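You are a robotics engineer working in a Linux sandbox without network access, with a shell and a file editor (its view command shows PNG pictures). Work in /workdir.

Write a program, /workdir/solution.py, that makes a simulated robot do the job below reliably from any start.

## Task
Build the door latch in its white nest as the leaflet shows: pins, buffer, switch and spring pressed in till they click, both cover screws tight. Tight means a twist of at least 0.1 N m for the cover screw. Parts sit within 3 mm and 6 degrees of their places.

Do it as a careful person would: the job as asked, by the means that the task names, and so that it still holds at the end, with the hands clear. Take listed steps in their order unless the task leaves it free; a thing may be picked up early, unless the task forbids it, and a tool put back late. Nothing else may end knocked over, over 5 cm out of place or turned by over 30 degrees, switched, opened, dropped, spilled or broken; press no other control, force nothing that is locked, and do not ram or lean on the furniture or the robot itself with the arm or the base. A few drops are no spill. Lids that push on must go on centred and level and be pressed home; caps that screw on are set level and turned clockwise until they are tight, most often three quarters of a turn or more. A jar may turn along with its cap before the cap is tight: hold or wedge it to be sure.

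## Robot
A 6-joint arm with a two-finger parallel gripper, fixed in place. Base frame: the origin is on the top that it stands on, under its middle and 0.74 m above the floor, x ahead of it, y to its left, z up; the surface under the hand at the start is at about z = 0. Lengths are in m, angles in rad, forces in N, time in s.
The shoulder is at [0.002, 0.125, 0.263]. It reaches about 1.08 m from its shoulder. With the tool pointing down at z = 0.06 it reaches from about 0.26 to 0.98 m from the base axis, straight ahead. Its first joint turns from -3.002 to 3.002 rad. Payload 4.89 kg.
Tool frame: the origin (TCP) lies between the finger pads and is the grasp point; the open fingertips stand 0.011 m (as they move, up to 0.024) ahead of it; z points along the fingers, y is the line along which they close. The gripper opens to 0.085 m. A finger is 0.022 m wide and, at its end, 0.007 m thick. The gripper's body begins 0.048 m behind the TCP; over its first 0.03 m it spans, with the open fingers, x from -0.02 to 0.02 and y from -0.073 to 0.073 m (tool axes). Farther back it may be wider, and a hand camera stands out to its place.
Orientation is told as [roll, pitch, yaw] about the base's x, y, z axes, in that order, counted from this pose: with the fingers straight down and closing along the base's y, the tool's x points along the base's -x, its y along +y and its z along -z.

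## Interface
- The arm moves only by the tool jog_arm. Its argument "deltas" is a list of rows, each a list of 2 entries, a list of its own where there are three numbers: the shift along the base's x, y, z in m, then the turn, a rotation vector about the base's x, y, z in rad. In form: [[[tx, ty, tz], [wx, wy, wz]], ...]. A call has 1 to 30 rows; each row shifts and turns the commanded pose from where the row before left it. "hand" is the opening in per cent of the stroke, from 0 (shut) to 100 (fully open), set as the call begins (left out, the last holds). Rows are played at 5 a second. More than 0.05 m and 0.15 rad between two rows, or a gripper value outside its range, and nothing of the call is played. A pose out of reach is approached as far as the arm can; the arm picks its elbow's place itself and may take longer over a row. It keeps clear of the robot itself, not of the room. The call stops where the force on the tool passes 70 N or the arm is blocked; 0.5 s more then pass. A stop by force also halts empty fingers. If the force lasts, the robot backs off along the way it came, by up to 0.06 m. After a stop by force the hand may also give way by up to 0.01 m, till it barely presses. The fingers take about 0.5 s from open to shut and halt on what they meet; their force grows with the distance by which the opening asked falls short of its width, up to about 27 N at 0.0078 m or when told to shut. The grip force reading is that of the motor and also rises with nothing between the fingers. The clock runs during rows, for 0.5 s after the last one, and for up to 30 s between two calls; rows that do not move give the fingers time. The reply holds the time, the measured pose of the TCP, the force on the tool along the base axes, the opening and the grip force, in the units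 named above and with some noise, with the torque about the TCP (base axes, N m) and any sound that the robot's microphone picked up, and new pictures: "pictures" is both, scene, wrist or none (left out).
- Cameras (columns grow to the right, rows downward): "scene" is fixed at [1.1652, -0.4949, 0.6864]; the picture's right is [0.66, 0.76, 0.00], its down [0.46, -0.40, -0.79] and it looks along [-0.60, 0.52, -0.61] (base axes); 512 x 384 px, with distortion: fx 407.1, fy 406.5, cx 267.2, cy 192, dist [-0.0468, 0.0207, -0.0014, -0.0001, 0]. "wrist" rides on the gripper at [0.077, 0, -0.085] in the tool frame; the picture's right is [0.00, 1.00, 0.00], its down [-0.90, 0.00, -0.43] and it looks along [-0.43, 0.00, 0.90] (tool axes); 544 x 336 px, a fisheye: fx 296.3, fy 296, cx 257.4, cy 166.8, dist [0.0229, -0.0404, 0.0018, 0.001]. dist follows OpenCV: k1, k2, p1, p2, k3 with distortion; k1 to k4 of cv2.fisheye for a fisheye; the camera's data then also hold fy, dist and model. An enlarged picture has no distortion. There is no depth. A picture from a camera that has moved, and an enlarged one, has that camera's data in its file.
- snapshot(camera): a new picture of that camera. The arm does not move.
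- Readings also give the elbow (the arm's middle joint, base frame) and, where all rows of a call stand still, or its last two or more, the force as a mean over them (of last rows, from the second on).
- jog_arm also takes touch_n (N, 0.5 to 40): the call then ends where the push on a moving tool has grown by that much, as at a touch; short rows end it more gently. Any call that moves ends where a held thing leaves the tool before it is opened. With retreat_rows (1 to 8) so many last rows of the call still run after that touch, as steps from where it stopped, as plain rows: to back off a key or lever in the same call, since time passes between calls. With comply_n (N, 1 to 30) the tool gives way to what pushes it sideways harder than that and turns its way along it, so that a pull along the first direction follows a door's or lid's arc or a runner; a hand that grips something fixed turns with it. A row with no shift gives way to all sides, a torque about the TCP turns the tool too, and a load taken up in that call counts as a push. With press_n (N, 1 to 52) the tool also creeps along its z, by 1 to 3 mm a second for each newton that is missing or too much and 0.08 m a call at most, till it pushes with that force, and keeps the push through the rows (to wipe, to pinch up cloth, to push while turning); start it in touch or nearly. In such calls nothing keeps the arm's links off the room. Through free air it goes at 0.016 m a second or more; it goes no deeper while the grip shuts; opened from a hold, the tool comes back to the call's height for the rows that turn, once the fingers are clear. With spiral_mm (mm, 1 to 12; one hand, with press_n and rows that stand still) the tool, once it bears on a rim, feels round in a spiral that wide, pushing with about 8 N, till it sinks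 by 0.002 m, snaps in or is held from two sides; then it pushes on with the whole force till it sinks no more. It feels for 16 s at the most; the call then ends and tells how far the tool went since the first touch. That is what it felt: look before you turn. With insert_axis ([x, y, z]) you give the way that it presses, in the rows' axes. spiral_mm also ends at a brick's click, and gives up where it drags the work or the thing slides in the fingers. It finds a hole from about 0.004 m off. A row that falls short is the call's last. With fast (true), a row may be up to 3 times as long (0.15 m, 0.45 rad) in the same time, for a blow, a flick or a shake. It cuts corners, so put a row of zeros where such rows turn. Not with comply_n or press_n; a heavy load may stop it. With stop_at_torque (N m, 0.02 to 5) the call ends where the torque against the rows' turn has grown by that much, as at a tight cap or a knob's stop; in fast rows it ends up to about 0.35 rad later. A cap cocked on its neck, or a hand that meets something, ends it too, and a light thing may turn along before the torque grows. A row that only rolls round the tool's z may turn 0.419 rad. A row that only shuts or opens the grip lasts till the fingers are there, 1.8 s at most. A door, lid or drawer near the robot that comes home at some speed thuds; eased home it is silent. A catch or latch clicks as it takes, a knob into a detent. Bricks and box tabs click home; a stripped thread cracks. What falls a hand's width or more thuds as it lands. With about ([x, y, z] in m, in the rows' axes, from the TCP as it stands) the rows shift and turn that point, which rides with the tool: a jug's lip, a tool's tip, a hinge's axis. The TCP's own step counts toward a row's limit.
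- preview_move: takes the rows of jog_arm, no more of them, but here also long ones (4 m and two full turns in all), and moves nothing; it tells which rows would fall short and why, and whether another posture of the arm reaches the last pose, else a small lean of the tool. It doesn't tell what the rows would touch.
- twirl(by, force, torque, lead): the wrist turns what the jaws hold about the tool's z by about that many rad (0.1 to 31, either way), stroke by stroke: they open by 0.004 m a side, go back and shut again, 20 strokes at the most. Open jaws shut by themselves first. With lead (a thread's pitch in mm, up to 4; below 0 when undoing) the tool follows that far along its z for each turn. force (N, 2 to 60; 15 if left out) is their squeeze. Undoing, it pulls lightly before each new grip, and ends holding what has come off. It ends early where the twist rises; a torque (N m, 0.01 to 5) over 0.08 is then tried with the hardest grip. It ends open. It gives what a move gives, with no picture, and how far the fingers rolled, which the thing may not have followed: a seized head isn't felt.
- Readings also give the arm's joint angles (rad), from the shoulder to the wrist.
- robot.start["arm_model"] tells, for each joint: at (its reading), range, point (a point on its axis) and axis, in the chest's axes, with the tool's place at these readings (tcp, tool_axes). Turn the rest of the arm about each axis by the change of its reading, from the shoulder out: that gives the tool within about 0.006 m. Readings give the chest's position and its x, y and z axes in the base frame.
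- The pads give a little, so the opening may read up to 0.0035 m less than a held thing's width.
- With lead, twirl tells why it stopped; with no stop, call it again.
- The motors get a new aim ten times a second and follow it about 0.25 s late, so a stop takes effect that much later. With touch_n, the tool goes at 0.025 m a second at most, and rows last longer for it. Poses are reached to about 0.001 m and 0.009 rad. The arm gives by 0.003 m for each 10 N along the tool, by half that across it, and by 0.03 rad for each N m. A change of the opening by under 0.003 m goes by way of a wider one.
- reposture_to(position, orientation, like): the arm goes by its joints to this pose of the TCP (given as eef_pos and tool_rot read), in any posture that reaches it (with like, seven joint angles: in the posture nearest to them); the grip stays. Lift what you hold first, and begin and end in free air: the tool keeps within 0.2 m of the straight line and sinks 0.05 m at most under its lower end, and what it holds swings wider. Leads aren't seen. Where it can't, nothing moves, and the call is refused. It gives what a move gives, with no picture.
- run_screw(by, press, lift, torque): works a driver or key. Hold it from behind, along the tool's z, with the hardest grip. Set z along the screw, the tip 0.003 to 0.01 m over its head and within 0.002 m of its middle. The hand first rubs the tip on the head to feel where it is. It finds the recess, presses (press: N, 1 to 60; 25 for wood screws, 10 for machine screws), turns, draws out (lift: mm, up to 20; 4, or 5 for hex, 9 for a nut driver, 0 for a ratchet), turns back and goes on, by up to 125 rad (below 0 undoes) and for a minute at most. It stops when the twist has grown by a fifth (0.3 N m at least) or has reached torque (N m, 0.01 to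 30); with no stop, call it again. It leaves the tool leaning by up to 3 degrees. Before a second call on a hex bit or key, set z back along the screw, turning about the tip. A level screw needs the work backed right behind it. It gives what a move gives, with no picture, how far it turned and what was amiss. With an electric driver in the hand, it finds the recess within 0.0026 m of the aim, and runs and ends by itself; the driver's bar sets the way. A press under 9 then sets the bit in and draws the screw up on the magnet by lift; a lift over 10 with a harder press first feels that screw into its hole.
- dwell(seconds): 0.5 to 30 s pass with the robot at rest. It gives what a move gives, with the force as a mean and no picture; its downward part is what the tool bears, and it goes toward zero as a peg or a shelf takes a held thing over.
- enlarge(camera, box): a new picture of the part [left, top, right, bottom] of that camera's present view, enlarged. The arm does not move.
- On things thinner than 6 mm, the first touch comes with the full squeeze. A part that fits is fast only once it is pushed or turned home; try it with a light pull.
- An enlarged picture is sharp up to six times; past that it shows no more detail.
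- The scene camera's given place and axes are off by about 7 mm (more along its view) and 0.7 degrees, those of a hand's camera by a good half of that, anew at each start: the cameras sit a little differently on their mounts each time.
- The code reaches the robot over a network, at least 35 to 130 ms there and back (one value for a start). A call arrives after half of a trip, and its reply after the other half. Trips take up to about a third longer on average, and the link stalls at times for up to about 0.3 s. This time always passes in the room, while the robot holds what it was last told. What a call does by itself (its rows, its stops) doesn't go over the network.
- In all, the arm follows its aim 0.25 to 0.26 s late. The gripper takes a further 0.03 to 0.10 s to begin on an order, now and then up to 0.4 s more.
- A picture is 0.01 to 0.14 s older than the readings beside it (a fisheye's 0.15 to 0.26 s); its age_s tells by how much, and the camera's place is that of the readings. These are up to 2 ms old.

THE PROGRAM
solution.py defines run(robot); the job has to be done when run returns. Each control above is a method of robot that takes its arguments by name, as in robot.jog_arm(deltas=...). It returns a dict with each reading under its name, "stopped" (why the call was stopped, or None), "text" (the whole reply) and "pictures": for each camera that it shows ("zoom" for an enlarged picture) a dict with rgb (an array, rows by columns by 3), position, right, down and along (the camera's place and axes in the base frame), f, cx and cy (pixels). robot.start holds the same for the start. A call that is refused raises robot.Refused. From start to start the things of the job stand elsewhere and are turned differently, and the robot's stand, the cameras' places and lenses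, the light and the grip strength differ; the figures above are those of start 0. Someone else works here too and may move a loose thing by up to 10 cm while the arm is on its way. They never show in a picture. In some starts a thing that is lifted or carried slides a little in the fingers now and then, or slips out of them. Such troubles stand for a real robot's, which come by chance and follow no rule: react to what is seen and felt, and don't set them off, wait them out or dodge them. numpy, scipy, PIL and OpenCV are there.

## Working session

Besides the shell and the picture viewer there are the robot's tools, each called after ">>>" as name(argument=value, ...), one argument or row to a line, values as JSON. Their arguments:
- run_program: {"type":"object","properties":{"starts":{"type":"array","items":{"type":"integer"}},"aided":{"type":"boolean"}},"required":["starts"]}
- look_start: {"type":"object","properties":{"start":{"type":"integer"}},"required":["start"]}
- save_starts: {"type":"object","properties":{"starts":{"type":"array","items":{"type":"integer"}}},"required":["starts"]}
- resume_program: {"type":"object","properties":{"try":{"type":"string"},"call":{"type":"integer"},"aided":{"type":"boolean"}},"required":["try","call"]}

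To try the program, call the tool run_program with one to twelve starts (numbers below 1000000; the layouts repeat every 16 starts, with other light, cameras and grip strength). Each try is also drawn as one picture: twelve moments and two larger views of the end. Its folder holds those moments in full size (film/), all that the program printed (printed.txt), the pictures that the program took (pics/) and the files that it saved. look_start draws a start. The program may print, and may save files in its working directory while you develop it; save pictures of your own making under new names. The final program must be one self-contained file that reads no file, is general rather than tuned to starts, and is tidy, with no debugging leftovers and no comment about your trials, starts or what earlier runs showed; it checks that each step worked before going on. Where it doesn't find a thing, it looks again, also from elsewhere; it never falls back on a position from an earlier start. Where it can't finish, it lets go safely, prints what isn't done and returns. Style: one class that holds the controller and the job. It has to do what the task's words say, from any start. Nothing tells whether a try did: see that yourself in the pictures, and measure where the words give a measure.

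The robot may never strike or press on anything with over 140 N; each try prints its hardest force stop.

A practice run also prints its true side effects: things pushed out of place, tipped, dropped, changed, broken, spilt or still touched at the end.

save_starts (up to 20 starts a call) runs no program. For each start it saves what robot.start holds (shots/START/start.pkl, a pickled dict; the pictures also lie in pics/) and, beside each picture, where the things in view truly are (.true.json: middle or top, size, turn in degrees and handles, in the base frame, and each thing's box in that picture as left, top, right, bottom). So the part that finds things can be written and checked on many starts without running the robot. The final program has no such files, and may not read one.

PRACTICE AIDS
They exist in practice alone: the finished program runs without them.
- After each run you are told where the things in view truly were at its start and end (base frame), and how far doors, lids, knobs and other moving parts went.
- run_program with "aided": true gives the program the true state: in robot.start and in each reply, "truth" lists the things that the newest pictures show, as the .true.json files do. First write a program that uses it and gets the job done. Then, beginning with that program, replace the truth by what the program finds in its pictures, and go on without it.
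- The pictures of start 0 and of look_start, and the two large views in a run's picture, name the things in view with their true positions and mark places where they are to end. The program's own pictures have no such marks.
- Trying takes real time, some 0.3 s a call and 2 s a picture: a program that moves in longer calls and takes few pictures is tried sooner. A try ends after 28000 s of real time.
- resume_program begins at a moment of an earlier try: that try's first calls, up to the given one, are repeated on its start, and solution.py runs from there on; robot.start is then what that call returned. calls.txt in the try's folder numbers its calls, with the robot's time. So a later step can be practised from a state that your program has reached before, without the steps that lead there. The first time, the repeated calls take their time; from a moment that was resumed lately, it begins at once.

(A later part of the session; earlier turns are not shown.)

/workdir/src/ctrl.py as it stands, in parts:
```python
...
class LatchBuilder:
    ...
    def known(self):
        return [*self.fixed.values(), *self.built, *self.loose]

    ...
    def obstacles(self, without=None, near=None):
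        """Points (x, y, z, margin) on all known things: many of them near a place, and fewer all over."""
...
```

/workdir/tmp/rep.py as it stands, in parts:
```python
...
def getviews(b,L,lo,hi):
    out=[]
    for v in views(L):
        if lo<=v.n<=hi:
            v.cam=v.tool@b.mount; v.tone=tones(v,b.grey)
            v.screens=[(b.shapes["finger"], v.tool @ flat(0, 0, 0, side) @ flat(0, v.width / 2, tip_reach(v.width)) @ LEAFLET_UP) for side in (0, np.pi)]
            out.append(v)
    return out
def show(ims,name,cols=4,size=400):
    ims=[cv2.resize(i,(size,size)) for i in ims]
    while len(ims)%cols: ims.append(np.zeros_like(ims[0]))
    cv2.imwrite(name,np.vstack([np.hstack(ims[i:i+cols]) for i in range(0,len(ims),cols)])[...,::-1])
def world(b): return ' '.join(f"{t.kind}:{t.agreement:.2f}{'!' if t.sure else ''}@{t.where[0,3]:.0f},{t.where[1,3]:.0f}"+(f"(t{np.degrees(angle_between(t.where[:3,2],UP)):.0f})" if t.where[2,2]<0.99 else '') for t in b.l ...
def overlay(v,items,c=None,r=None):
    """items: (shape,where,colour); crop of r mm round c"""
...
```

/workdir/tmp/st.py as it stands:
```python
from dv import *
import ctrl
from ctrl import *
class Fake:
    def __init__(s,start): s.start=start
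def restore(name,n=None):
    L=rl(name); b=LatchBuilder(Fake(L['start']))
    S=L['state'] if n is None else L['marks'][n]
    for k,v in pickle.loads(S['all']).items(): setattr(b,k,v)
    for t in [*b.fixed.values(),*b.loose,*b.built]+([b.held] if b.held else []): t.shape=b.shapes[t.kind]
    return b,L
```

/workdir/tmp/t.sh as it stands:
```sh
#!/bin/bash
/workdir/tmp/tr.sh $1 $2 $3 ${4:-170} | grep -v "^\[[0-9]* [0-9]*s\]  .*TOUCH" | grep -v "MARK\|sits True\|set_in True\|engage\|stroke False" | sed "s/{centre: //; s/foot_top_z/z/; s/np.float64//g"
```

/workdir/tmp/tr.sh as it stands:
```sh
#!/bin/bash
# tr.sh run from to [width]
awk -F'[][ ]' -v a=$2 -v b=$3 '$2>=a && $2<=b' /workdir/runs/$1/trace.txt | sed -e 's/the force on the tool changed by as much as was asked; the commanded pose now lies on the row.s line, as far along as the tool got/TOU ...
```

```bash
cd /workdir && for s in 66 67 72 69 75; do echo "== $s"; tmp/t.sh 040_start$s 0 400 200 | grep -E "DROP|search|find |TRUE|UNFIN|restage|reconsider|set_in|plan|pick|lower|put_aside|look_at" | head -${N:-30}; done
```

```text
== 66
[33 98s] find frame 464.96 28.19 -0.01 /0.0 0.0 175.6; 0.88 t0 [0.465, 0.028, 0.012], yaw: 175.0, tilt: 0, z: [0.0, 0.023]} cpu2
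[33 98s] plan frame 1 (0.7, 0.00 40.30 29.57 /0.0 180.0 0.0;, 12.4) 
[39 113s] pick True 4.0 
[41 120s] DROP frame 489.77 184.25 59.19 /-4.3 -8.8 -24.1;
[43 123s] set_in SLIPPED [482. 176.   0.] 501.80 224.30 85.80 /35.9 167.4 -6.4;
[48 133s] search frame 0 switch:0.76 claw:0.83 pawl:0.73 lever:0.87 cover:0.83 pin:0.72 buffer:0.90 screw:0.58 spring:0.75!(t12) screw:0.34(t174) pin:0.77! pin:0.49 pin:0.47(t176) screw:0.67(t77) scre
[52 174s] search frame True switch:0.76 claw:0.83 pawl:0.73 lever:0.87 cover:0.80 buffer:0.90 screw:0.58 screw:0.67(t77) spring:0.57!(t12) pin:0.40(t98) pin:0.47 pin:0.73! screw:0.45(t177) pin:0.36(t9
[68 234s] search frame 2 claw:0.86 pawl:0.81 lever:0.86 cover:0.83 switch:0.80 spring:0.83(t12) screw:0.34(t180) screw:0.49(t180) screw:0.34 screw:0.34(t11) pin:0.69 buffer:0.91 screw:0.37 pin:0.69 sc
[82 293s] search frame 3 claw:0.87 pawl:0.82 lever:0.88 cover:0.81 switch:0.78 spring:0.81(t12) screw:0.33(t180) screw:0.33(t76) screw:0.57(t175) screw:0.40(t142) screw:0.31 pin:0.68 buffer:0.90 screw
[109 385s] search frame 4 claw:0.85 pawl:0.82 lever:0.90 cover:0.87 switch:0.79 spring:0.75(t12) pin:0.47(t98) screw:0.47 screw:0.32 screw:0.34(t77) screw:0.50 screw:0.38 pin:0.74 screw:0.52 pin:0.45(
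[109 385s] find UNFINISHED no frame was found
[109 385s] install UNFINISHED no frame was found
[113 425s] TRUE {name: latch frame, centre: [0.491, 0.19, 0.042], size: [0.13, 0.084, 0.023], yaw: -22.0, tilt: 10, z: [0.02, 0.065]}
== 67
[33 99s] find frame 363.27 47.28 -0.01 /-0.0 -0.0 -174.9; 0.93 t0 [0.364, 0.047, 0.012], yaw: -175.0, tilt: 0, z: [0.0, 0.023]} 
[33 99s] plan frame 1 (0.7, 0.00 40.30 29.57 /0.0 180.0 0.0;, 12.4) 
[45 119s] pick SLIPPED [364.  47.   0.] 367.60 7.00 66.10 /-179.7 -7.5 -0.2;
[50 131s] search frame 0 switch:0.73 spring:0.88(t12) claw:0.92! pawl:0.95 lever:0.89 cover:0.85 pin:0.44 pin:0.58 buffer:0.93 pin:0.65 frame:0.89! pin:0.82 cpu3
[52 139s] find frame 363.94 46.20 -0.01 /0.0 -0.0 -175.5; 0.89 t0 [0.364, 0.046, 0.012], yaw: -176.0, tilt: 0, z: [0.0, 0.023]} 
[52 139s] plan frame 1 (0.7, 0.00 40.30 29.57 /0.0 180.0 0.0;, 12.4) 
[61 156s] pick True 3.9 
[63 162s] DROP frame 487.95 234.87 60.85 /8.3 9.4 -15.6;
[65 165s] set_in SLIPPED [504. 243.   0.] 503.40 268.40 94.50 /-23.3 -168.6 -12.3;
[70 175s] search frame 0 spring:0.88(t12) pawl:0.95 lever:0.89 cover:0.88 pin:0.58 pin:0.65 switch:0.79 screw:0.37(t77) screw:0.38(t180) screw:0.40(t80) screw:0.34 screw:0.56 screw:0.32 screw:0.48(t13
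[74 216s] search frame True spring:0.88(t12) pawl:0.95 lever:0.89 cover:0.88 pin:0.58 pin:0.65 screw:0.56 pin:0.81! screw:0.43(t77) switch:0.78 screw:0.39(t131) screw:0.30 pin:0.38(t90) screw:0.38 scr
[90 277s] search frame 2 pawl:0.95 lever:0.91 cover:0.92 switch:0.75 spring:0.91(t12) screw:0.39(t180) screw:0.37 screw:0.68(t174) screw:0.40(t180) screw:0.49 pin:0.46(t104) screw:0.46(t180) pin:0.81 
[107 341s] search frame 3 pawl:0.94 lever:0.90 cover:0.92 switch:0.69 spring:0.87(t12) screw:0.38(t180) screw:0.48(t131) screw:0.30(t77) screw:0.60(t180) screw:0.33 screw:0.50 pin:0.41(t98) screw:0.50
[144 440s] search frame 4 pawl:0.78 lever:0.94 cover:0.86 switch:0.72 spring:0.81(t12) screw:0.40(t180) screw:0.33 screw:0.46(t77) screw:0.34 screw:0.35 screw:0.57(t132) screw:0.47 screw:0.45 buffer:0
[144 440s] find UNFINISHED no frame was found
[144 440s] install UNFINISHED no frame was found
[148 480s] TRUE {name: latch frame, centre: [0.489, 0.199, 0.027], size: [0.13, 0.084, 0.023], yaw: -3.0, tilt: 21, z: [0.0, 0.054]}
== 72
[35 114s] find frame 349.45 -619.78 -0.02 /0.0 0.0 105.1; 0.86 t0 [0.349, -0.62, 0.012], yaw: 105.0, tilt: 0, z: [0.0, 0.023]} cpu2
[35 114s] plan frame 1 (-0.0, 0.00 40.30 29.57 /180.0 -0.0 0.0;, 12.4) 
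[41 128s] pick True 4.1 
[43 130s] DROP frame 268.83 -607.96 63.53 /-1.3 0.8 95.2;
[45 133s] set_in SLIPPED [ 287. -634.    0.] 228.60 -610.90 92.90 /120.6 132.1 -1.1;
[50 143s] search frame 0 switch:0.73 claw:0.89 pawl:0.79 lever:0.90 cover:0.88 pin:0.64(t180) pin:0.86 buffer:0.89 pin:0.74 spring:0.88(t12) screw:0.38(t180) screw:0.36(t180) screw:0.42(t180) screw:0.
[54 184s] search frame True switch:0.73 claw:0.89 pawl:0.79 lever:0.90 cover:0.88 pin:0.64(t180) pin:0.86 buffer:0.89 pin:0.74 spring:0.88(t12) pin:0.52 pin:0.35(t178) screw:0.45(t131) screw:0.31 pin:
[70 244s] search frame 2 claw:0.84 pawl:0.79 lever:0.92 cover:0.95 switch:0.74 spring:0.79(t90) screw:0.44(t180) pin:0.49 screw:0.38 screw:0.37(t180) screw:0.37 screw:0.43(t77) screw:0.37(t16) screw:0
[86 307s] search frame 3 claw:0.83 pawl:0.79 lever:0.94 cover:0.96 switch:0.74 spring:0.81(t90) screw:0.40(t180) pin:0.57(t12) screw:0.31 screw:0.37(t77) screw:0.36(t131) screw:0.43(t77) screw:0.36(t1
[116 401s] search frame 4 claw:0.78 pawl:0.82 lever:0.98 cover:0.85 switch:0.79 spring:0.74(t12) pin:0.32(t98) screw:0.32(t180) screw:0.32 screw:0.32 screw:0.41(t77) screw:0.32(t131) pin:0.69 screw:0.
[116 401s] find UNFINISHED no frame was found
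[116 401s] install UNFINISHED no frame was found
[120 441s] TRUE {name: latch frame, centre: [0.309, -0.606, 0.024], size: [0.13, 0.084, 0.023], yaw: 89.0, tilt: 18, z: [0.0, 0.049]}
== 69
[33 100s] find frame 295.52 -420.55 -0.01 /0.0 -0.0 -102.3; 0.84 t0 [0.296, -0.421, 0.012], yaw: -102.0, tilt: 0, z: [0.0, 0.023]} 
[33 100s] plan frame 1 (-0.2, 0.00 40.30 29.57 /0.0 180.0 0.0;, 12.4) 
[39 111s] pick True 4.1 
[41 115s] DROP frame 422.58 -294.41 57.60 /-16.1 5.5 -52.7;
[49 132s] set_in False cpu5
[53 145s] reconsider frame 2 0 -> 0.8 429.95 -288.85 27.83 /-10.7 4.3 -47.2; cpu93
[53 145s] find frame 429.95 -288.85 27.83 /-10.7 4.3 -47.2; 0.8 t11 [0.432, -0.287, 0.04], yaw: -47.0, tilt: 11, z: [0.02, 0.06]} cpu127
[53 145s] plan frame 1 (14.1, 4.86 40.30 38.92 /-0.0 -150.0 -0.0;, 12.4) cpu3
[64 193s] pick True 4.1 
[64 193s] lower False 7.67 -19.68 43.51 /-11.1 0.1 -2.3; [ 0.8  0.1 -3.4] False 
[69 205s] put_aside None 
[69 205s] set_in False 
[73 213s] find frame 288.75 -418.43 -0.01 /-0.0 0.0 -48.8; 0.9 t0 [0.289, -0.418, 0.012], yaw: -49.0, tilt: 0, z: [0.0, 0.023]} cpu5
[73 213s] plan frame 1 (5.7, 0.00 40.30 36.57 /0.0 180.0 0.0;, 12.4) 
[80 232s] pick True 3.9 
[80 232s] lower False -0.76 -209.76 16.32 /0.4 -0.0 -4.2; [ 1.1  0.6 -3.9] False 
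[85 242s] put_aside None 
[85 242s] set_in False 
[89 250s] find frame 289.44 -419.12 -0.01 /0.0 -0.0 -78.9; 0.86 t0 [0.29, -0.419, 0.012], yaw: -79.0, tilt: 0, z: [0.0, 0.023]} cpu5
[89 250s] plan frame 1 (7.3, -3.45 40.30 35.67 /0.0 160.0 0.0;, 12.4) cpu2
[96 269s] pick True 4.0 
[96 269s] lower False 0.22 -210.59 16.62 /0.5 0.3 -34.3; [-0.3 -0.5 -3.8] False 
[101 280s] put_aside None 
[101 280s] set_in False 
[105 288s] find frame 290.25 -418.07 0.18 /-0.2 0.3 -78.7; 0.81 t0 [0.291, -0.418, 0.012], yaw: -79.0, tilt: 0, z: [0.0, 0.023]} cpu2
[105 288s] plan frame 1 (8.7, 0.00 40.30 36.57 /0.0 180.0 0.0;, 12.4) cpu2
[111 304s] pick True 4.1 
[111 304s] lower False 1.05 -209.32 15.37 /0.1 0.2 -33.7; [-0.3  1.1 -3.6] False 
[116 315s] put_aside None 
[116 315s] set_in False 
== 75
[33 105s] find frame 472.54 -793.70 -0.01 /0.0 0.0 37.1; 0.83 t0 [0.473, -0.793, 0.012], yaw: 37.0, tilt: 0, z: [0.0, 0.023]} 
[33 105s] plan frame 1 (0.1, 0.00 40.30 29.57 /0.0 180.0 0.0;, 12.4) 
[39 117s] pick True 4.0 
[41 124s] DROP frame 255.10 -672.43 59.71 /5.8 -0.8 -126.7;
[43 127s] set_in SLIPPED [ 247. -642.    0.] 284.30 -697.50 91.20 /159.9 80.3 7.9;
[48 137s] search frame 0 switch:0.82 claw:0.85 pawl:0.84 lever:0.90 cover:0.87 pin:0.76 pin:0.70 spring:0.80(t12) pin:0.33(t98) screw:0.34 buffer:0.44 pin:0.31 screw:0.42 buffer:0.75 screw:0.36(t180) 
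[52 178s] search frame True switch:0.82 claw:0.85 pawl:0.84 lever:0.90 cover:0.87 pin:0.76 pin:0.70 spring:0.80(t12) pin:0.33(t98) screw:0.42 screw:0.50(t131) pin:0.30(t98) buffer:0.42 screw:0.36(t131
[68 245s] search frame 2 claw:0.76 pawl:0.79 cover:0.82 frame:0.47 switch:0.82 spring:0.70(t12) buffer:0.89 buffer:0.44(t90) pin:0.78 pin:0.71 pin:0.48 pin:0.36 buffer:0.47(t34) cpu25
[72 278s] reconsider frame 2 0 -> 0.81 279.59 -698.14 14.29 /-10.7 25.1 -132.8; cpu82
[72 278s] find frame 279.59 -698.14 14.29 /-10.7 25.1 -132.8; 0.81 t21 [0.283, -0.701, 0.026], yaw: -135.0, tilt: 21, z: [0.0, 0.052]} cpu175
[72 278s] plan frame 1 (2.5, 0.00 40.30 31.57 /180.0 -0.0 0.0;, 8.4) 
[77 317s] pick False 7.9 
[81 328s] find frame 279.66 -698.03 14.29 /-10.7 25.1 -132.8; 0.83 t21 [0.283, -0.701, 0.026], yaw: -135.0, tilt: 21, z: [0.0, 0.052]} cpu9
[81 328s] plan frame 1 (2.6, 0.00 40.30 31.57 /0.0 180.0 0.0;, 8.4) 
[86 347s] pick False 7.9 
[90 355s] find frame 279.71 -697.94 14.30 /-10.7 25.1 -132.8; 0.84 t21 [0.283, -0.701, 0.026], yaw: -135.0, tilt: 21, z: [0.0, 0.052]} cpu3
[90 355s] plan frame 1 (5.5, 0.00 40.30 31.57 /180.0 -0.0 0.0;, 8.4) 
[95 366s] pick False 7.9 
[99 377s] find frame 279.62 -698.16 14.30 /-10.7 25.1 -132.8; 0.82 t21 [0.283, -0.701, 0.026], yaw: -135.0, tilt: 21, z: [0.0, 0.052]} cpu3
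[99 377s] plan frame 1 (5.5, 0.00 40.30 31.57 /0.0 180.0 0.0;, 8.4) 
[104 392s] pick False 7.9 
[108 400s] find frame 279.56 -698.09 14.30 /-10.7 25.1 -132.8; 0.82 t21 [0.283, -0.701, 0.026], yaw: -135.0, tilt: 21, z: [0.0, 0.052]} cpu3
[108 400s] plan frame 1 (7.6, -2.77 40.30 33.79 /177.3 -0.0 31.3;, 8.4) cpu2
[113 412s] pick False 7.9 
[117 423s] find frame 279.43 -698.33 14.31 /-10.6 25.1 -132.8; 0.82 t21 [0.283, -0.701, 0.026], yaw: -135.0, tilt: 21, z: [0.0, 0.052]} cpu4
[117 423s] plan frame 1 (7.6, -2.77 40.30 33.79 /0.0 160.0 0.0;, 8.4) 
[122 440s] pick False 7.9 
[126 448s] find frame 279.67 -697.97 14.31 /-10.6 25.1 -132.8; 0.82 t21 [0.283, -0.701, 0.026], yaw: -135.0, tilt: 21, z: [0.0, 0.052]} cpu3
[126 448s] plan frame 1 (8.5, 0.00 40.30 31.57 /180.0 -0.0 0.0;, 8.4) cpu2
[131 460s] pick False 7.9 
```

```bash
cd /workdir && for s in 65 68 70 71 73 74 64; do echo "== $s"; tmp/t.sh 040_start$s 0 2000 150 | grep -E "DROP|TRUE|UNFIN|install DONE" | grep -v "install UNF" | sed 's/name: //; s/size: \[[^]]*\], //; s/real.*//' | awk '{printf "%s\n",$0}' | grep -B1 -A1 -E "UNFIN" ; done
```

```text
== 65
[253 567s] DROP switch 471.51 97.24 81.10 /-6.1 -19.7 -29.4;
[359 972s] find UNFINISHED no switch was found
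[363 1000s] TRUE {micro switch, centre: [0.551, 0.066, 0.009], yaw: -173.0, tilt: 90, z: [0.0, 0.017]}
--
[806 2055s] DROP screw 501.18 198.63 77.04 /-9.5 -14.2 164.4;
[893 2325s] find UNFINISHED no screw was found
[897 2343s] TRUE {cover screw, centre: [0.504, 0.193, 0.049], yaw: -140.0, tilt: 64, z: [0.039, 0.059]}
== 68
[162 426s] DROP pin 628.46 80.08 62.08 /-13.2 -8.4 -45.1;
[270 781s] find UNFINISHED no pin was found
[274 790s] TRUE {pivot pin, centre: [0.627, 0.083, 0.037], yaw: -115.0, tilt: 24, z: [0.019, 0.054]}
== 70
[827 2266s] DROP screw 602.14 247.83 124.82 /0.2 -10.6 134.4;
[839 2292s] restage UNFINISHED the screw cannot be gripped where it lies
[843 2331s] TRUE {cover screw, centre: [0.498, 0.248, 0.047], yaw: 76.0, tilt: 0, z: [0.039, 0.055]}
== 71
[118 283s] install DONE pin 
[222 574s] find UNFINISHED no pin was found
[226 610s] TRUE {pivot pin, centre: [0.574, 0.112, 0.035], yaw: 116.0, tilt: 0, z: [0.02, 0.05]}
--
[575 1388s] DROP cover 666.87 170.43 84.38 /-0.0 -4.0 -32.3;
[648 1568s] find UNFINISHED no cover was found
[652 1606s] TRUE {latch cover, centre: [0.729, 0.224, 0.014], yaw: -35.0, tilt: 139, z: [-0.011, 0.038]}
--
[740 1795s] install DONE screw 
[817 2025s] find UNFINISHED no screw was found
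[821 2037s] TRUE {cover screw, centre: [0.548, 0.148, 0.047], yaw: 5.0, tilt: 0, z: [0.039, 0.055]}
== 73
[323 894s] DROP switch 514.43 381.44 76.72 /-0.4 10.6 48.5;
[429 1276s] find UNFINISHED no switch was found
[433 1307s] TRUE {micro switch, centre: [0.513, 0.39, 0.009], yaw: 40.0, tilt: 90, z: [0.0, 0.017]}
--
[817 2443s] DROP cover 499.09 269.42 85.78 /-3.2 7.8 0.1;
[894 2673s] find UNFINISHED no cover was found
[898 2705s] TRUE {latch cover, centre: [0.5, 0.278, 0.051], yaw: 1.0, tilt: 1, z: [0.042, 0.06]}
[919 2752s] DROP screw 465.38 306.33 70.25 /-4.3 3.6 163.5;
[931 2776s] restage UNFINISHED the screw cannot be gripped where it lies
[935 2815s] TRUE {cover screw, centre: [0.459, 0.409, 0.004], yaw: -53.0, tilt: 76, z: [-0.004, 0.013]}
== 74
[687 1799s] DROP cover 198.12 580.06 82.82 /-0.5 -4.2 44.9;
[774 2048s] find UNFINISHED no cover was found
[778 2087s] TRUE {latch cover, centre: [0.191, 0.586, 0.051], yaw: 45.0, tilt: 0, z: [0.043, 0.06]}
== 64
```

```bash
cd /workdir && for s in 64 65 68 70 71 73 74; do echo "== $s: $(grep -E 'install (DONE|UNF)' runs/040_start$s/trace.txt | awk '{gsub(/s\]/,"",$2); printf "%s:%d ", ($4=="DONE"?$5:"FAIL"), $2-p; p=$2}')"; done; cat tmp/fk.py; cat tmp/w1.py
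```

```text
== 64: frame:204 pin:97 pin:167 buffer:303 switch:143 spring:94 claw:108 pawl:95 lever:102 cover:77 screw:99 screw:297 
== 65: frame:129 pin:94 pin:190 buffer:125 FAIL:434 spring:222 claw:440 pawl:91 lever:84 cover:39 screw:173 FAIL:304 
== 68: frame:206 pin:102 FAIL:473 buffer:120 switch:785 spring:224 claw:76 pawl:107 lever:78 cover:122 screw:117 screw:140 
== 70: frame:203 pin:108 pin:387 buffer:151 switch:612 spring:108 claw:87 pawl:95 lever:114 cover:194 screw:99 FAIL:134 
== 71: frame:182 pin:101 FAIL:291 buffer:139 switch:251 spring:107 claw:83 pawl:103 lever:111 FAIL:200 screw:227 FAIL:230 
== 73: frame:335 pin:161 pin:177 buffer:191 FAIL:412 spring:350 claw:256 pawl:117 lever:334 FAIL:340 FAIL:103 screw:279 
== 74: frame:223 pin:123 pin:274 buffer:176 switch:450 spring:133 claw:119 pawl:193 lever:90 FAIL:267 screw:248 screw:166 
import sys; sys.path.insert(0,'/workdir/tmp')
from st import *
def fk(start,q):
    m=start['arm_model']; P=np.array(m['point'])*1000+np.array(start['chest position'])*1000; A=np.array(m['axis']); q0=np.array(m['at'])
    T=np.eye(4); pts=[]; axes=[]
    for i in range(len(q)):
        pts.append(apply(T,P[i])); axes.append(T[:3,:3]@A[i])
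        T=T@turned(np.eye(4),A[i]*(q[i]-q0[i]),P[i])
    tcp=apply(T,(np.array(m['tcp'])+start['chest position'])*1000)
    return np.array(pts),np.array(axes),tcp
def toolof(r):
    t=pose(np.array(r['eef_pos'])*1000); t[:3,:3]=Rotation.from_euler('xyz',r['tool_rot']).as_matrix()@FINGERS_DOWN[:3,:3]; return t
import sys; sys.path.insert(0,'tmp')
from rep import *
run,lo,hi=sys.argv[1],int(sys.argv[2]),int(sys.argv[3])
b,L=restore(run,None)
V=getviews(b,L,lo,hi)
print([(v.n) for v in V])
ims=[]
for v,raw in zip(V,[x for x in L['views'] if lo<=x['n']<=hi]):
    items=[]
    if raw['held']:
        items=[(b.shapes[raw['held'][0]], v.tool@raw['held'][1],(255,0,0))]
    im=overlay(v,items); cv2.putText(im,str(v.n),(5,25),0,0.9,(255,255,0),2); ims.append(im)
show(ims[:16],'tmp/a.png',4,400)
```

```bash
cd /workdir && export OMP_NUM_THREADS=1 OPENBLAS_NUM_THREADS=1 && cat tmp/st.py | head -40; cat > tmp/x1.py <<'E'
import sys; sys.path.insert(0,'tmp')
from rep import *
ims=[]
for run,lo,hi in eval(sys.argv[1]):
    b,L=restore(run,None)
    for v in getviews(b,L,lo,hi):
        im=overlay(v,[]); cv2.putText(im,run[-2:]+' '+str(v.n),(5,25),0,0.9,(255,255,0),2); ims.append(im)
    del L
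show(ims[:16],'tmp/a.png',4,400)
E
python3 tmp/x1.py "[('040_start66',110,119),('040_start67',145,154),('040_start72',117,126),('040_start75',69,72),('040_start65',360,363),('040_start65',894,897),('040_start68',271,274),('040_start73',430,433)]"
```

```text
from dv import *
import ctrl
from ctrl import *
class Fake:
    def __init__(s,start): s.start=start
def restore(name,n=None):
    L=rl(name); b=LatchBuilder(Fake(L['start']))
    S=L['state'] if n is None else L['marks'][n]
    for k,v in pickle.loads(S['all']).items(): setattr(b,k,v)
    for t in [*b.fixed.values(),*b.loose,*b.built]+([b.held] if b.held else []): t.shape=b.shapes[t.kind]
    return b,L
```

View /workdir/tmp/a.png

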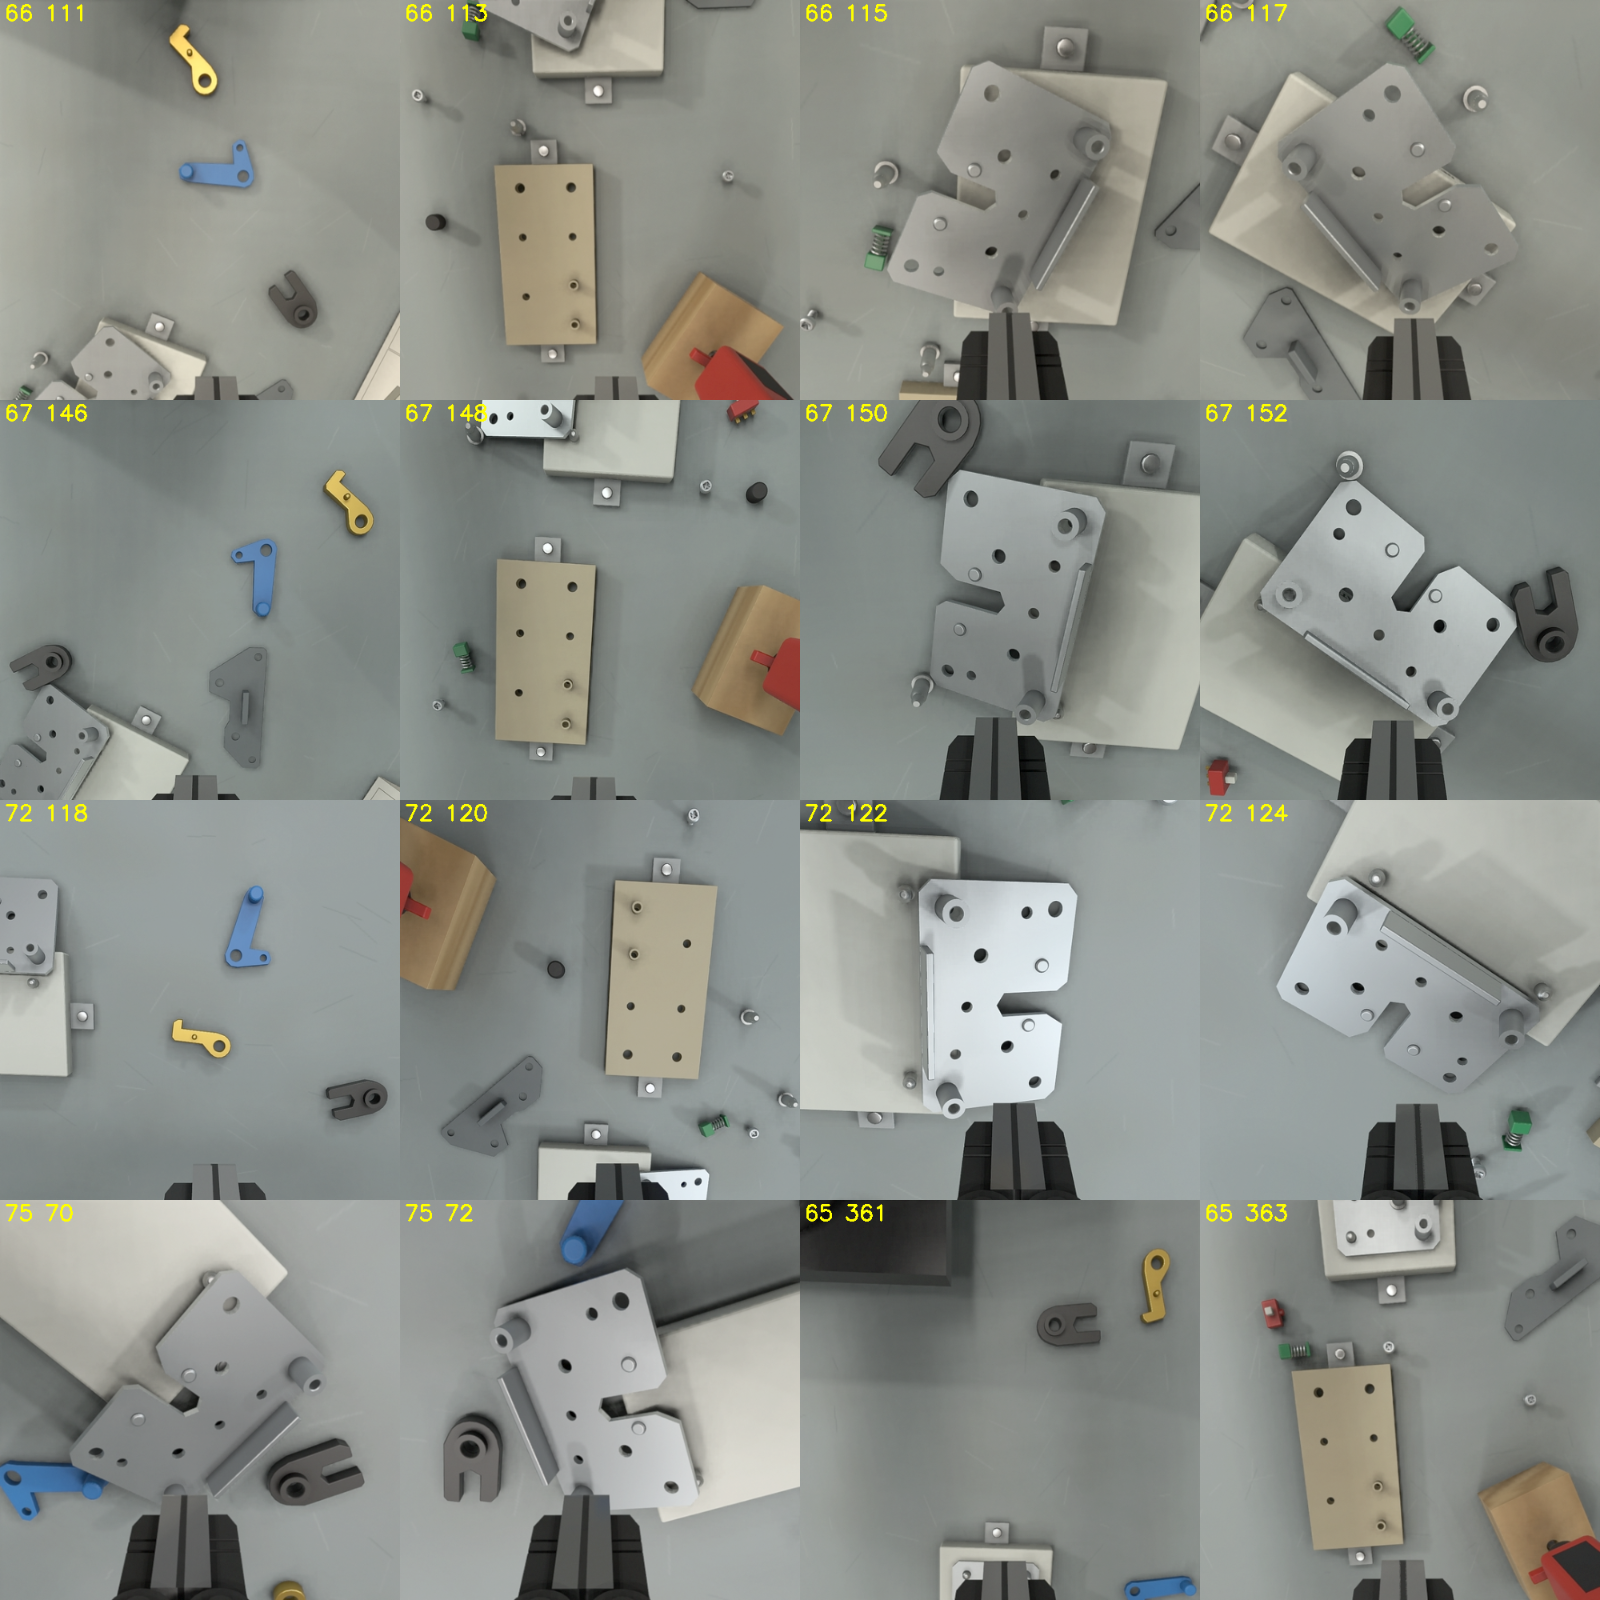

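```bash
cd /workdir && export OMP_NUM_THREADS=1 OPENBLAS_NUM_THREADS=1 && python3 tmp/x1.py "[('040_start65',364,367),('040_start65',898,901),('040_start68',275,278),('040_start73',434,437),('040_start71',653,656),('040_start70',835,839),('040_start73',927,931),('040_start71',227,234),('040_start71',822,827)]"
```

```text
(no output)
```

View /workdir/tmp/a.png

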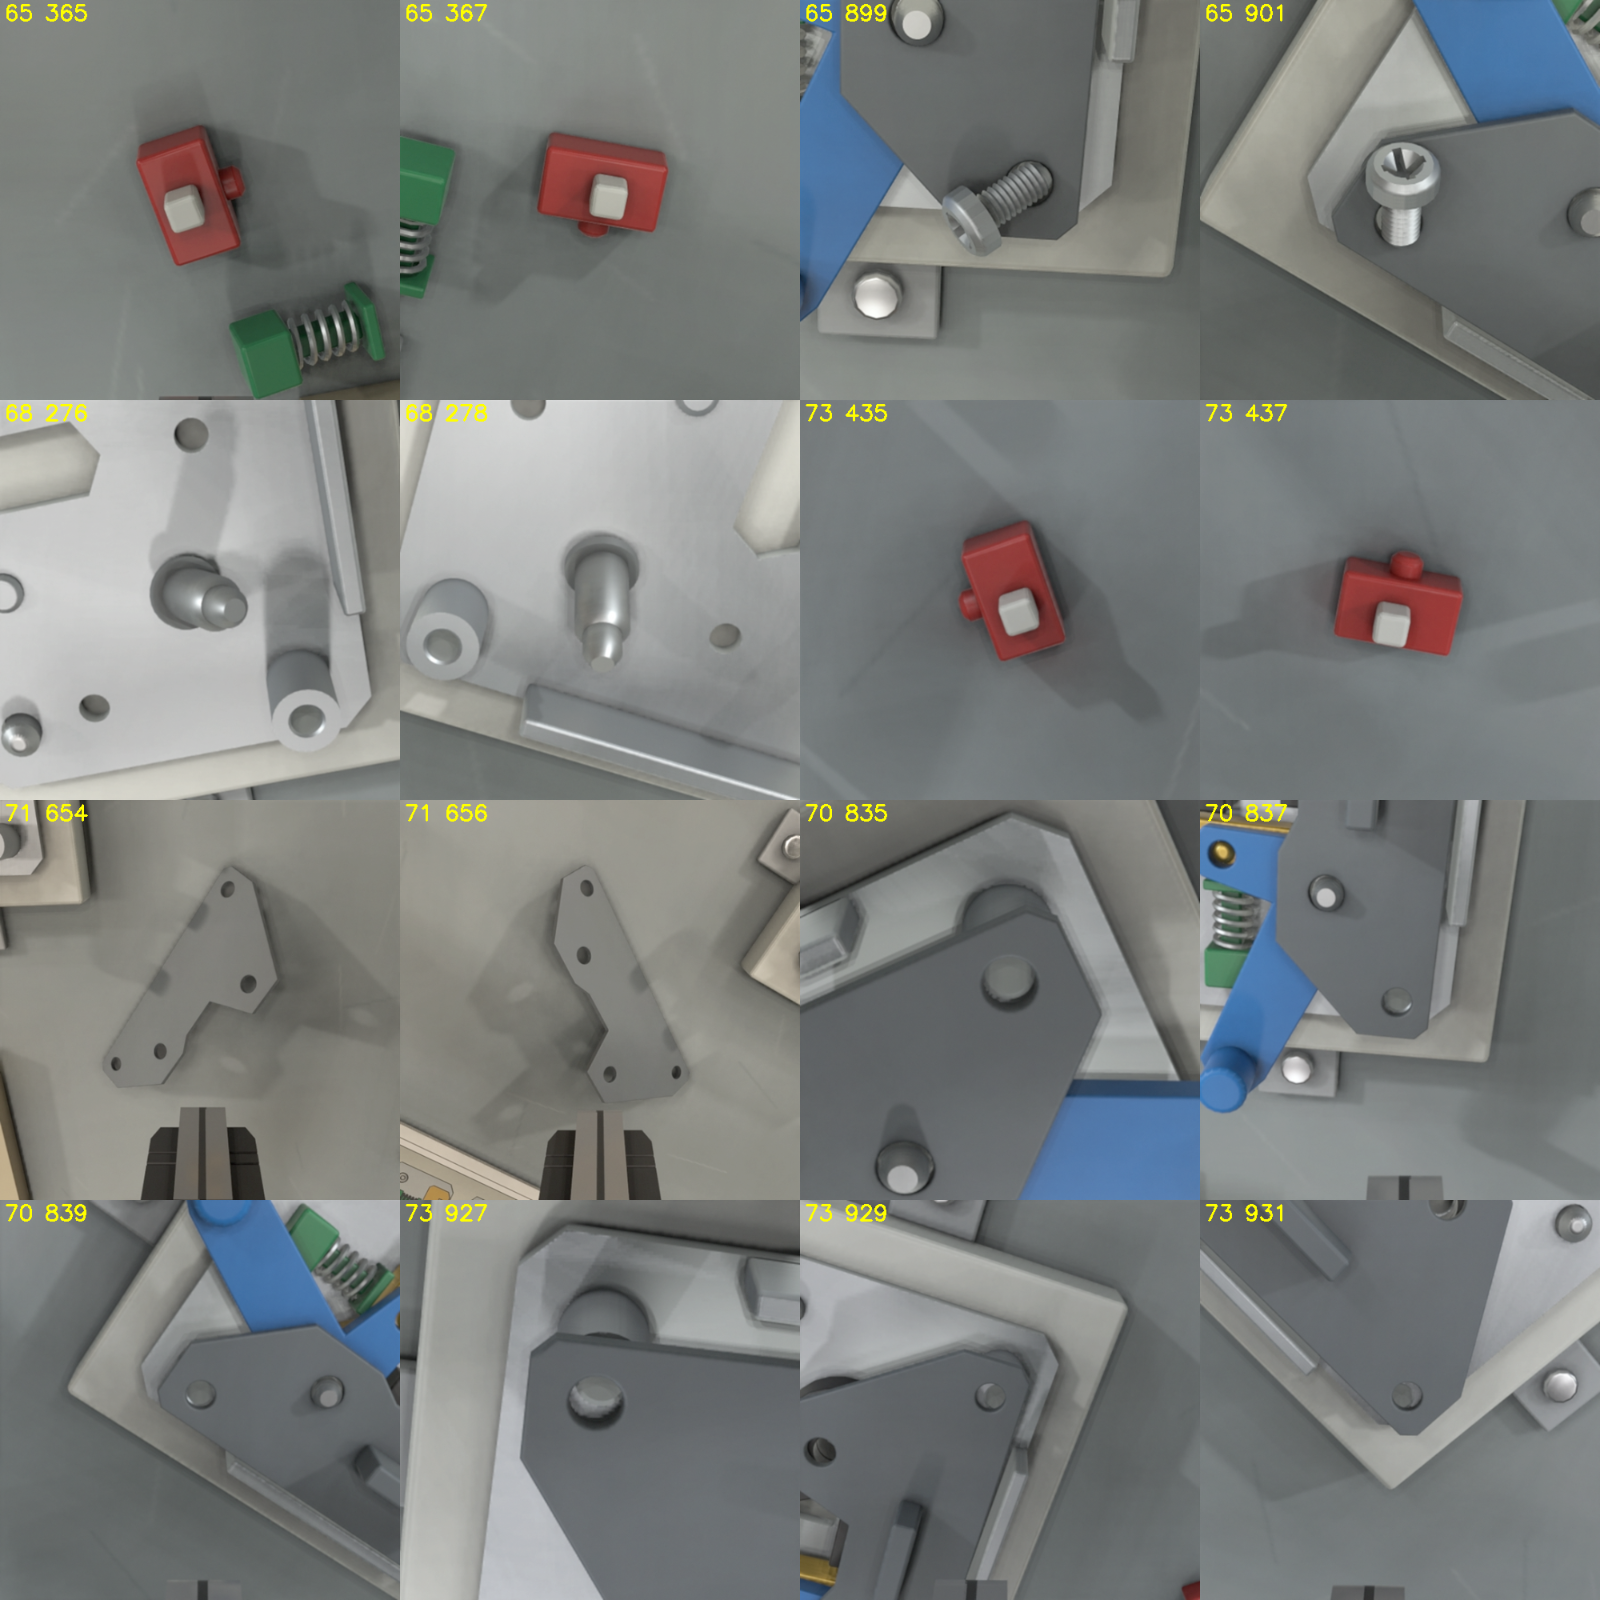

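```bash
cd /workdir && tmp/t.sh 040_start71 118 226 260 | cut -c1-330 | head -20; echo; tmp/t.sh 040_start71 740 822 260 | head -20; echo; tmp/t.sh 040_start68 160 272 220 | head -14; echo;  tmp/t.sh 040_start65 804 895 220 | head -12; echo; grep -A12 "pick True 4.1" runs/040_start69/trace.txt | sed -n 14,24p | cut -c1-200; grep "travel failed" runs/040_start69/trace.txt | head -4; grep survey runs/040_start71/trace.txt runs/040_start69/trace.txt | cut -c1-500
```

```text
[118 283s] inspect -0.22 -0.03 -0.15 /0.1 0.1 0.0; [0.574, 0.112, 0.035], yaw: 116.0, tilt: 0, z: [0.02, 0.05]} 
[118 283s] install DONE pin real 786 cpu 118 cpu18
[135 324s] search pin True claw:0.89 pawl:0.88 lever:0.88 cover:0.75 buffer:0.90 switch:0.79 spring:0.77(t12) screw:0.78! screw:0.82! cpu9
[151 364s] search pin 2 claw:0.92 pawl:0.85 lever:0.85 cover:0.89 switch:0.84 spring:0.73(t12) screw:0.53(t131) buffer:0.90 screw:0.49 pin:0.45 cpu66
[179 455s] search pin 3 claw:0.92 pawl:0.85 lever:0.83 cover:0.87 switch:0.82 spring:0.74(t12) pin:0.52(t98) buffer:0.90 pin:0.50 pin:0.47 cpu67
[222 574s] search pin 4 claw:0.83 pawl:0.78 lever:0.89 cover:0.76 switch:0.82 spring:0.67(t58) screw:0.44 screw:0.36(t77) screw:0.37 buffer:0.90 screw:0.60(t180) buffer:0.52 pin:0.56 pin:0.44 pin:0.31(t98) cpu30
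[222 574s] find UNFINISHED no pin was found
[222 574s] install UNFINISHED no pin was found
[226 610s] TRUE {name: pivot pin, centre: [0.574, 0.112, 0.035], size: [0.014, 0.014, 0.029], yaw: 116.0, tilt: 0, z: [0.02, 0.05]}

[740 1795s] inspect -0.24 0.35 -0.28 /0.2 -0.1 0.0; [0.548, 0.148, 0.047], yaw: 5.0, tilt: 0, z: [0.039, 0.055]} 
[740 1795s] install DONE screw real 3116 cpu 527 cpu19
[752 1821s] search screw 0 screw:0.44(t131) screw:0.43(t77) screw:0.40(t131) screw:0.39 screw:0.34 cpu4
[792 1946s] search screw 1 screw:0.53(t131) 
[813 1995s] search screw 2 screw:0.45(t131) screw:0.42 screw:0.38(t77) screw:0.51(t77) screw:0.60(t131) screw:0.44(t180) screw:0.46(t131) screw:0.32 screw:0.31 screw:0.33 cpu22
[817 2025s] find UNFINISHED no screw was found
[817 2025s] install UNFINISHED no screw was found
[821 2037s] TRUE {name: cover screw, centre: [0.548, 0.148, 0.047], size: [0.011, 0.011, 0.016], yaw: 5.0, tilt: 0, z: [0.039, 0.055]}

[160 421s] pick True 9.8 
[162 426s] DROP pin 628.46 80.08 62.08 /-13.2 -8.4 -45.1;
[164 429s] set_in SLIPPED [605. 106.   0.] 642.90 71.50 92.30 /-56.1 -120.2 -13.7;
[169 440s] search pin 0 claw:0.80 pawl:0.82 lever:0.86 cover:0.68 spring:0.73(t12) screw:0.58! switch:0.78! buffer:0.91 screw:0.54 screw:0.53! cpu14
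[177 475s] search pin True claw:0.80 pawl:0.82 lever:0.86 cover:0.68 spring:0.73(t12) screw:0.58! buffer:0.91 screw:0.61! switch:0.80 screw:0.41(t13) cpu13
[197 530s] search pin 2 claw:0.76 pawl:0.76 lever:0.87 cover:0.74 switch:0.83 spring:0.80(t12) buffer:0.90 pin:0.57(t16) screw:0.48 pin:0.53 cpu35
[208 596s] travel failed 942.13 51.26 95.16 /-88.0 142.2 11.2;
[208 596s] travel failed 943.32 50.14 95.16 /-112.2 125.7 14.3;
[208 596s] travel failed 941.39 52.72 95.16 /-61.6 154.5 7.9;
[208 596s] travel failed 944.82 49.49 95.16 /-133.6 105.3 17.1;
[208 596s] travel failed 932.57 32.08 91.41 /-81.1 131.1 20.9;
[208 596s] travel failed 940.89 28.84 91.41 /-104.1 116.6 26.8;
[208 596s] travel failed 305.69 195.27 347.87 /30.2 -166.2 3.0;
[208 596s] travel failed 308.91 182.05 347.87 /0.8 -168.8 0.1;

[804 2048s] pick True 10.9 
[804 2048s] free_turn 501.86 198.01 40.10 /-0.0 0.0 164.9; 4.71 
[806 2055s] DROP screw 501.18 198.63 77.04 /-9.5 -14.2 164.4;
[814 2070s] inspect False [0.504, 0.193, 0.049], yaw: -140.0, tilt: 64, z: [0.039, 0.059]} 
[814 2070s] sits False 
[814 2070s] set_in False 
[826 2103s] search screw 0  cpu4
[830 2117s] search screw 1  cpu4
[831 2127s]  {} | out of reach, approached as far as the arm can: row 27 (row 27: the arm would meet the robots body; short by 0.008 m and 0.07 rad) F [0.2, -1.0, -0.5] w 0.0
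[832 2133s] travel failed 111.13 349.34 344.14 /115.1 132.3 -6.0;
[833 2140s]  {} | out of reach, approached as far as the arm can: row 30 (row 30: the arm would meet the robots body; short by 0.007 m and 0.07 rad) F [0.4, 0.4, 0.3] w 0.0
[835 2148s] travel failed 135.08 348.26 344.14 /136.9 110.7 -7.2;

[67 202s]     jog_arm {'touch_n': 3} | stopped in row 11: the force on the tool changed by as much as was asked; the commanded pose now lies on the row's line, as far along as the tool got F [0.4, 0.5
[69 205s] set_down None 
[69 205s] put_aside None 
[69 205s] set_in False 
[69 205s] MARK find frame real 1213 cpu 220
[73 213s] find frame 288.75 -418.43 -0.01 /-0.0 0.0 -48.8; 0.9 t0 {'centre': [0.289, -0.418, 0.012], 'yaw': -49.0, 'tilt': 0, 'foot_top_z': [0.0, 0.023]} cpu5
[73 213s] plan frame 1 (5.7, '0.00 40.30 36.57 /0.0 180.0 0.0;', 12.4) 
[79 230s] close_on True 3.9 3.4 -0.17 0.74 0.94 /-0.3 -0.1 0.3; 
[80 232s] pick True 3.9 
[80 232s] travel failed 466.92 -240.45 79.30 /68.9 166.3 -0.0;
--
[64 193s] travel failed 470.37 -243.90 82.96 /-58.0 -140.0 -15.5;
[80 232s] travel failed 466.92 -240.45 79.30 /68.9 166.3 -0.0;
[96 269s] travel failed 464.56 -238.09 79.20 /61.7 148.9 -10.9;
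[111 304s] travel failed 466.78 -240.31 80.33 /68.9 166.3 -0.0;
runs/040_start71/trace.txt:[31 63s] survey 600.03 120.17 0.08 /0.0 -0.0 -0.1; ['stand', 'nest', 'leaflet', 'tray', 'tool'] frame:0.83 switch:0.76 spring:0.77(t12) claw:0.89 pawl:0.88 lever:0.81 cover:0.75 pin:0.84 buffer:0.90 pin:0.62 screw:0.46 screw:0.56 cpu86
runs/040_start69/trace.txt:[31 66s] survey 438.30 -268.82 0.07 /-0.0 -0.0 -45.0; ['stand', 'nest', 'leaflet', 'tray', 'tool'] frame:0.89 switch:0.67 spring:0.73(t12) claw:0.94 pawl:0.56 lever:0.82 cover:0.73 buffer:0.89 pin:0.70 pin:0.65 pin:0.64 pin:0.51 cpu82
```

```bash
cd /workdir && tmp/t.sh 040_start71 31 118 200 | head -40; export OMP_NUM_THREADS=1 OPENBLAS_NUM_THREADS=1; cat > tmp/x2.py <<'E'
import sys; sys.path.insert(0,'tmp')
from rep import *
b,L=restore('040_start69',69)
print(world(b))
ob=b.obstacles()
for t in b.known(): print(t.kind,t.where[:3,3].round())
E
python3 tmp/x2.py
```

```text
[31 63s] find_block True (930.89 226.20 -0.00 /0.0 -0.0 14.6;, [0.931, 0.226, 0.055]}) 
[31 63s] survey 600.03 120.17 0.08 /0.0 -0.0 -0.1; [stand, nest, leaflet, tray, tool] frame:0.83 switch:0.76 spring:0.77(t12) claw:0.89 pawl:0.88 lever:0.81 cover:0.75 pin:0.84 buffer:0.90 pin:0.62 sc
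[33 98s] find frame 340.88 17.36 0.01 /0.0 -0.0 59.6; 0.83 t0 [0.341, 0.017, 0.012], yaw: 60.0, tilt: 0, z: [0.0, 0.023]} 
[33 98s] plan frame 1 (5.1, 5.84 40.30 30.54 /-0.0 -160.0 -0.0;, 12.4) 
[38 107s] move False 1 (0.6, 0.6, 0.45)
[40 110s] close_on True 4.0 3.4 0.13 -0.01 -1.83 /0.0 -0.3 -0.1; 
[41 112s] pick True 4.0 
[43 115s] DROP frame 444.22 42.32 60.59 /16.5 -0.4 36.6;
[45 118s] set_in SLIPPED [467.  -0.   0.] 427.80 68.50 103.50 /54.5 -151.6 -13.9;
[50 128s] search frame 0 spring:0.77(t12) claw:0.89 pawl:0.88 lever:0.88 cover:0.75 pin:0.84 buffer:0.90 pin:0.62 screw:0.46 screw:0.56 frame:0.73 switch:0.80! screw:0.39 cpu7
[52 140s] find frame 440.60 46.37 -0.01 /0.0 0.0 33.7; 0.87 t0 [0.441, 0.046, 0.012], yaw: 34.0, tilt: 0, z: [0.0, 0.023]} 
[52 140s] plan frame 1 (-0.2, 0.00 40.30 29.57 /0.0 180.0 0.0;, 12.4) 
[57 149s] close_on True 4.1 3.4 -0.15 -0.68 0.44 /-0.1 -0.1 -0.0; 
[58 150s] pick True 4.1 
[60 153s] look_at_hold -0.12 -0.06 1.34 /-0.3 -0.0 -0.0; 0.76 cpu4
[63 179s]  {press_n: 7, spiral_mm: 2.5} | went: [-0.0012, -0.0004, -0.0007] F [-3.8, -5.5, -1.2] w 0.0043
[63 179s] lower True 1.15 -0.56 -1.75 /0.2 -1.5 1.5; [-3.8 -5.5 -1.2] False cpu4
[66 182s] inspect -0.28 0.10 -0.75 /0.1 -0.1 0.0; [0.6, 0.12, 0.032], yaw: 0.0, tilt: 0, z: [0.02, 0.043]} 
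[66 182s] install DONE frame real 627 cpu 100 cpu13
[70 190s] find pin 667.88 -29.23 -0.01 /-0.0 -0.0 1.6; 0.86 t0 [0.668, -0.029, 0.015], yaw: 110.0, tilt: 0, z: [0.0, 0.029]} 
[70 190s] plan pin 24 (-0.2, 0.00 0.00 33.20 /0.0 180.0 0.0;, 19) 
[77 204s] close_on True 9.5 10 0.53 0.13 -0.11 /0.2 -0.3 0.0; 
[78 206s] pick True 9.5 
[80 208s] DROP pin 647.43 9.80 52.35 /10.4 3.8 -21.1;
[82 211s] set_in SLIPPED [598. -10.   0.] 648.00 3.80 85.10 /-32.2 -172.5 -15.9;
[87 221s] search pin 0 claw:0.89 pawl:0.88 lever:0.88 cover:0.75 buffer:0.90 pin:0.62 screw:0.46 screw:0.56 switch:0.79 spring:0.77(t12) screw:0.31 cpu12
[91 243s] find pin 808.60 202.39 -0.01 /-0.0 -0.0 0.5; 0.9 t0 [0.809, 0.202, 0.015], yaw: 161.0, tilt: 0, z: [0.0, 0.029]} cpu2
[91 243s] plan pin 24 (-0.2, 0.00 0.00 33.20 /0.0 180.0 0.0;, 19) 
[103 262s] move True 8 (0.6, 0.6, 0.45)
[105 265s] close_on True 10.1 10 -0.06 0.09 -0.42 /0.3 -0.0 -0.2; 
[106 266s] pick True 10.1 
[108 269s] look_at_hold -0.21 -0.08 0.00 /0.1 -0.2 0.0; 0.8 cpu2
[115 280s]  {press_n: 6.0} | heard: snap F [0.3, -1.2, -0.1] w 0.0101
[115 280s] lower True -0.24 -0.38 0.00 /-0.1 0.2 0.1; [ 0.3 -1.2 -0.1] True cpu2
[118 283s] inspect -0.22 -0.03 -0.15 /0.1 0.1 0.0; [0.574, 0.112, 0.035], yaw: 116.0, tilt: 0, z: [0.02, 0.05]} 
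[118 283s] install DONE pin real 786 cpu 118 cpu18
switch:0.67@401,-605 claw:0.94@276,-269 pawl:0.56@243,-101 lever:0.82@293,-173 cover:0.73@505,-163 pin:0.51@707,-492 spring:0.57@621,-283(t12) pin:0.52@367,-292 buffer:0.85@398,-463 pin:0.47@597,-344(t98) pin:0.34@437,-233(t98) pin:0.47@487,-308 pin:0.53!@415,-231 screw:0.48@615,-318(t77) screw:0.34@454,-335(t180) screw:0.35@408,-293 screw:0.39@419,-307(t77) screw:0.33@427,-321 screw:0.33@456,-254(t131) screw:0.33@472,-273(t131) screw:0.42@425,-292
stand [0. 0. 0.]
nest [ 438. -269.    0.]
leaflet [640.  12.   0.]
tray [ 569. -471.   -0.]
tool [ 773. -417.   -0.]
switch [ 401. -605.    0.]
claw [ 276. -269.    0.]
pawl [ 243. -101.   -0.]
lever [ 293. -173.   -0.]
cover [ 505. -163.    2.]
pin [ 707. -492.   -0.]
spring [ 621. -283.    0.]
pin [ 367. -292.   -0.]
buffer [ 398. -463.   -0.]
pin [ 597. -344.    8.]
pin [ 437. -233.   28.]
pin [ 487. -308.   23.]
pin [ 415. -231.   22.]
screw [ 615. -318.    3.]
screw [ 454. -335.   36.]
screw [ 408. -293.   20.]
screw [ 419. -307.   23.]
screw [ 427. -321.   20.]
screw [ 456. -254.   34.]
screw [ 472. -273.   34.]
screw [ 425. -292.   20.]
```

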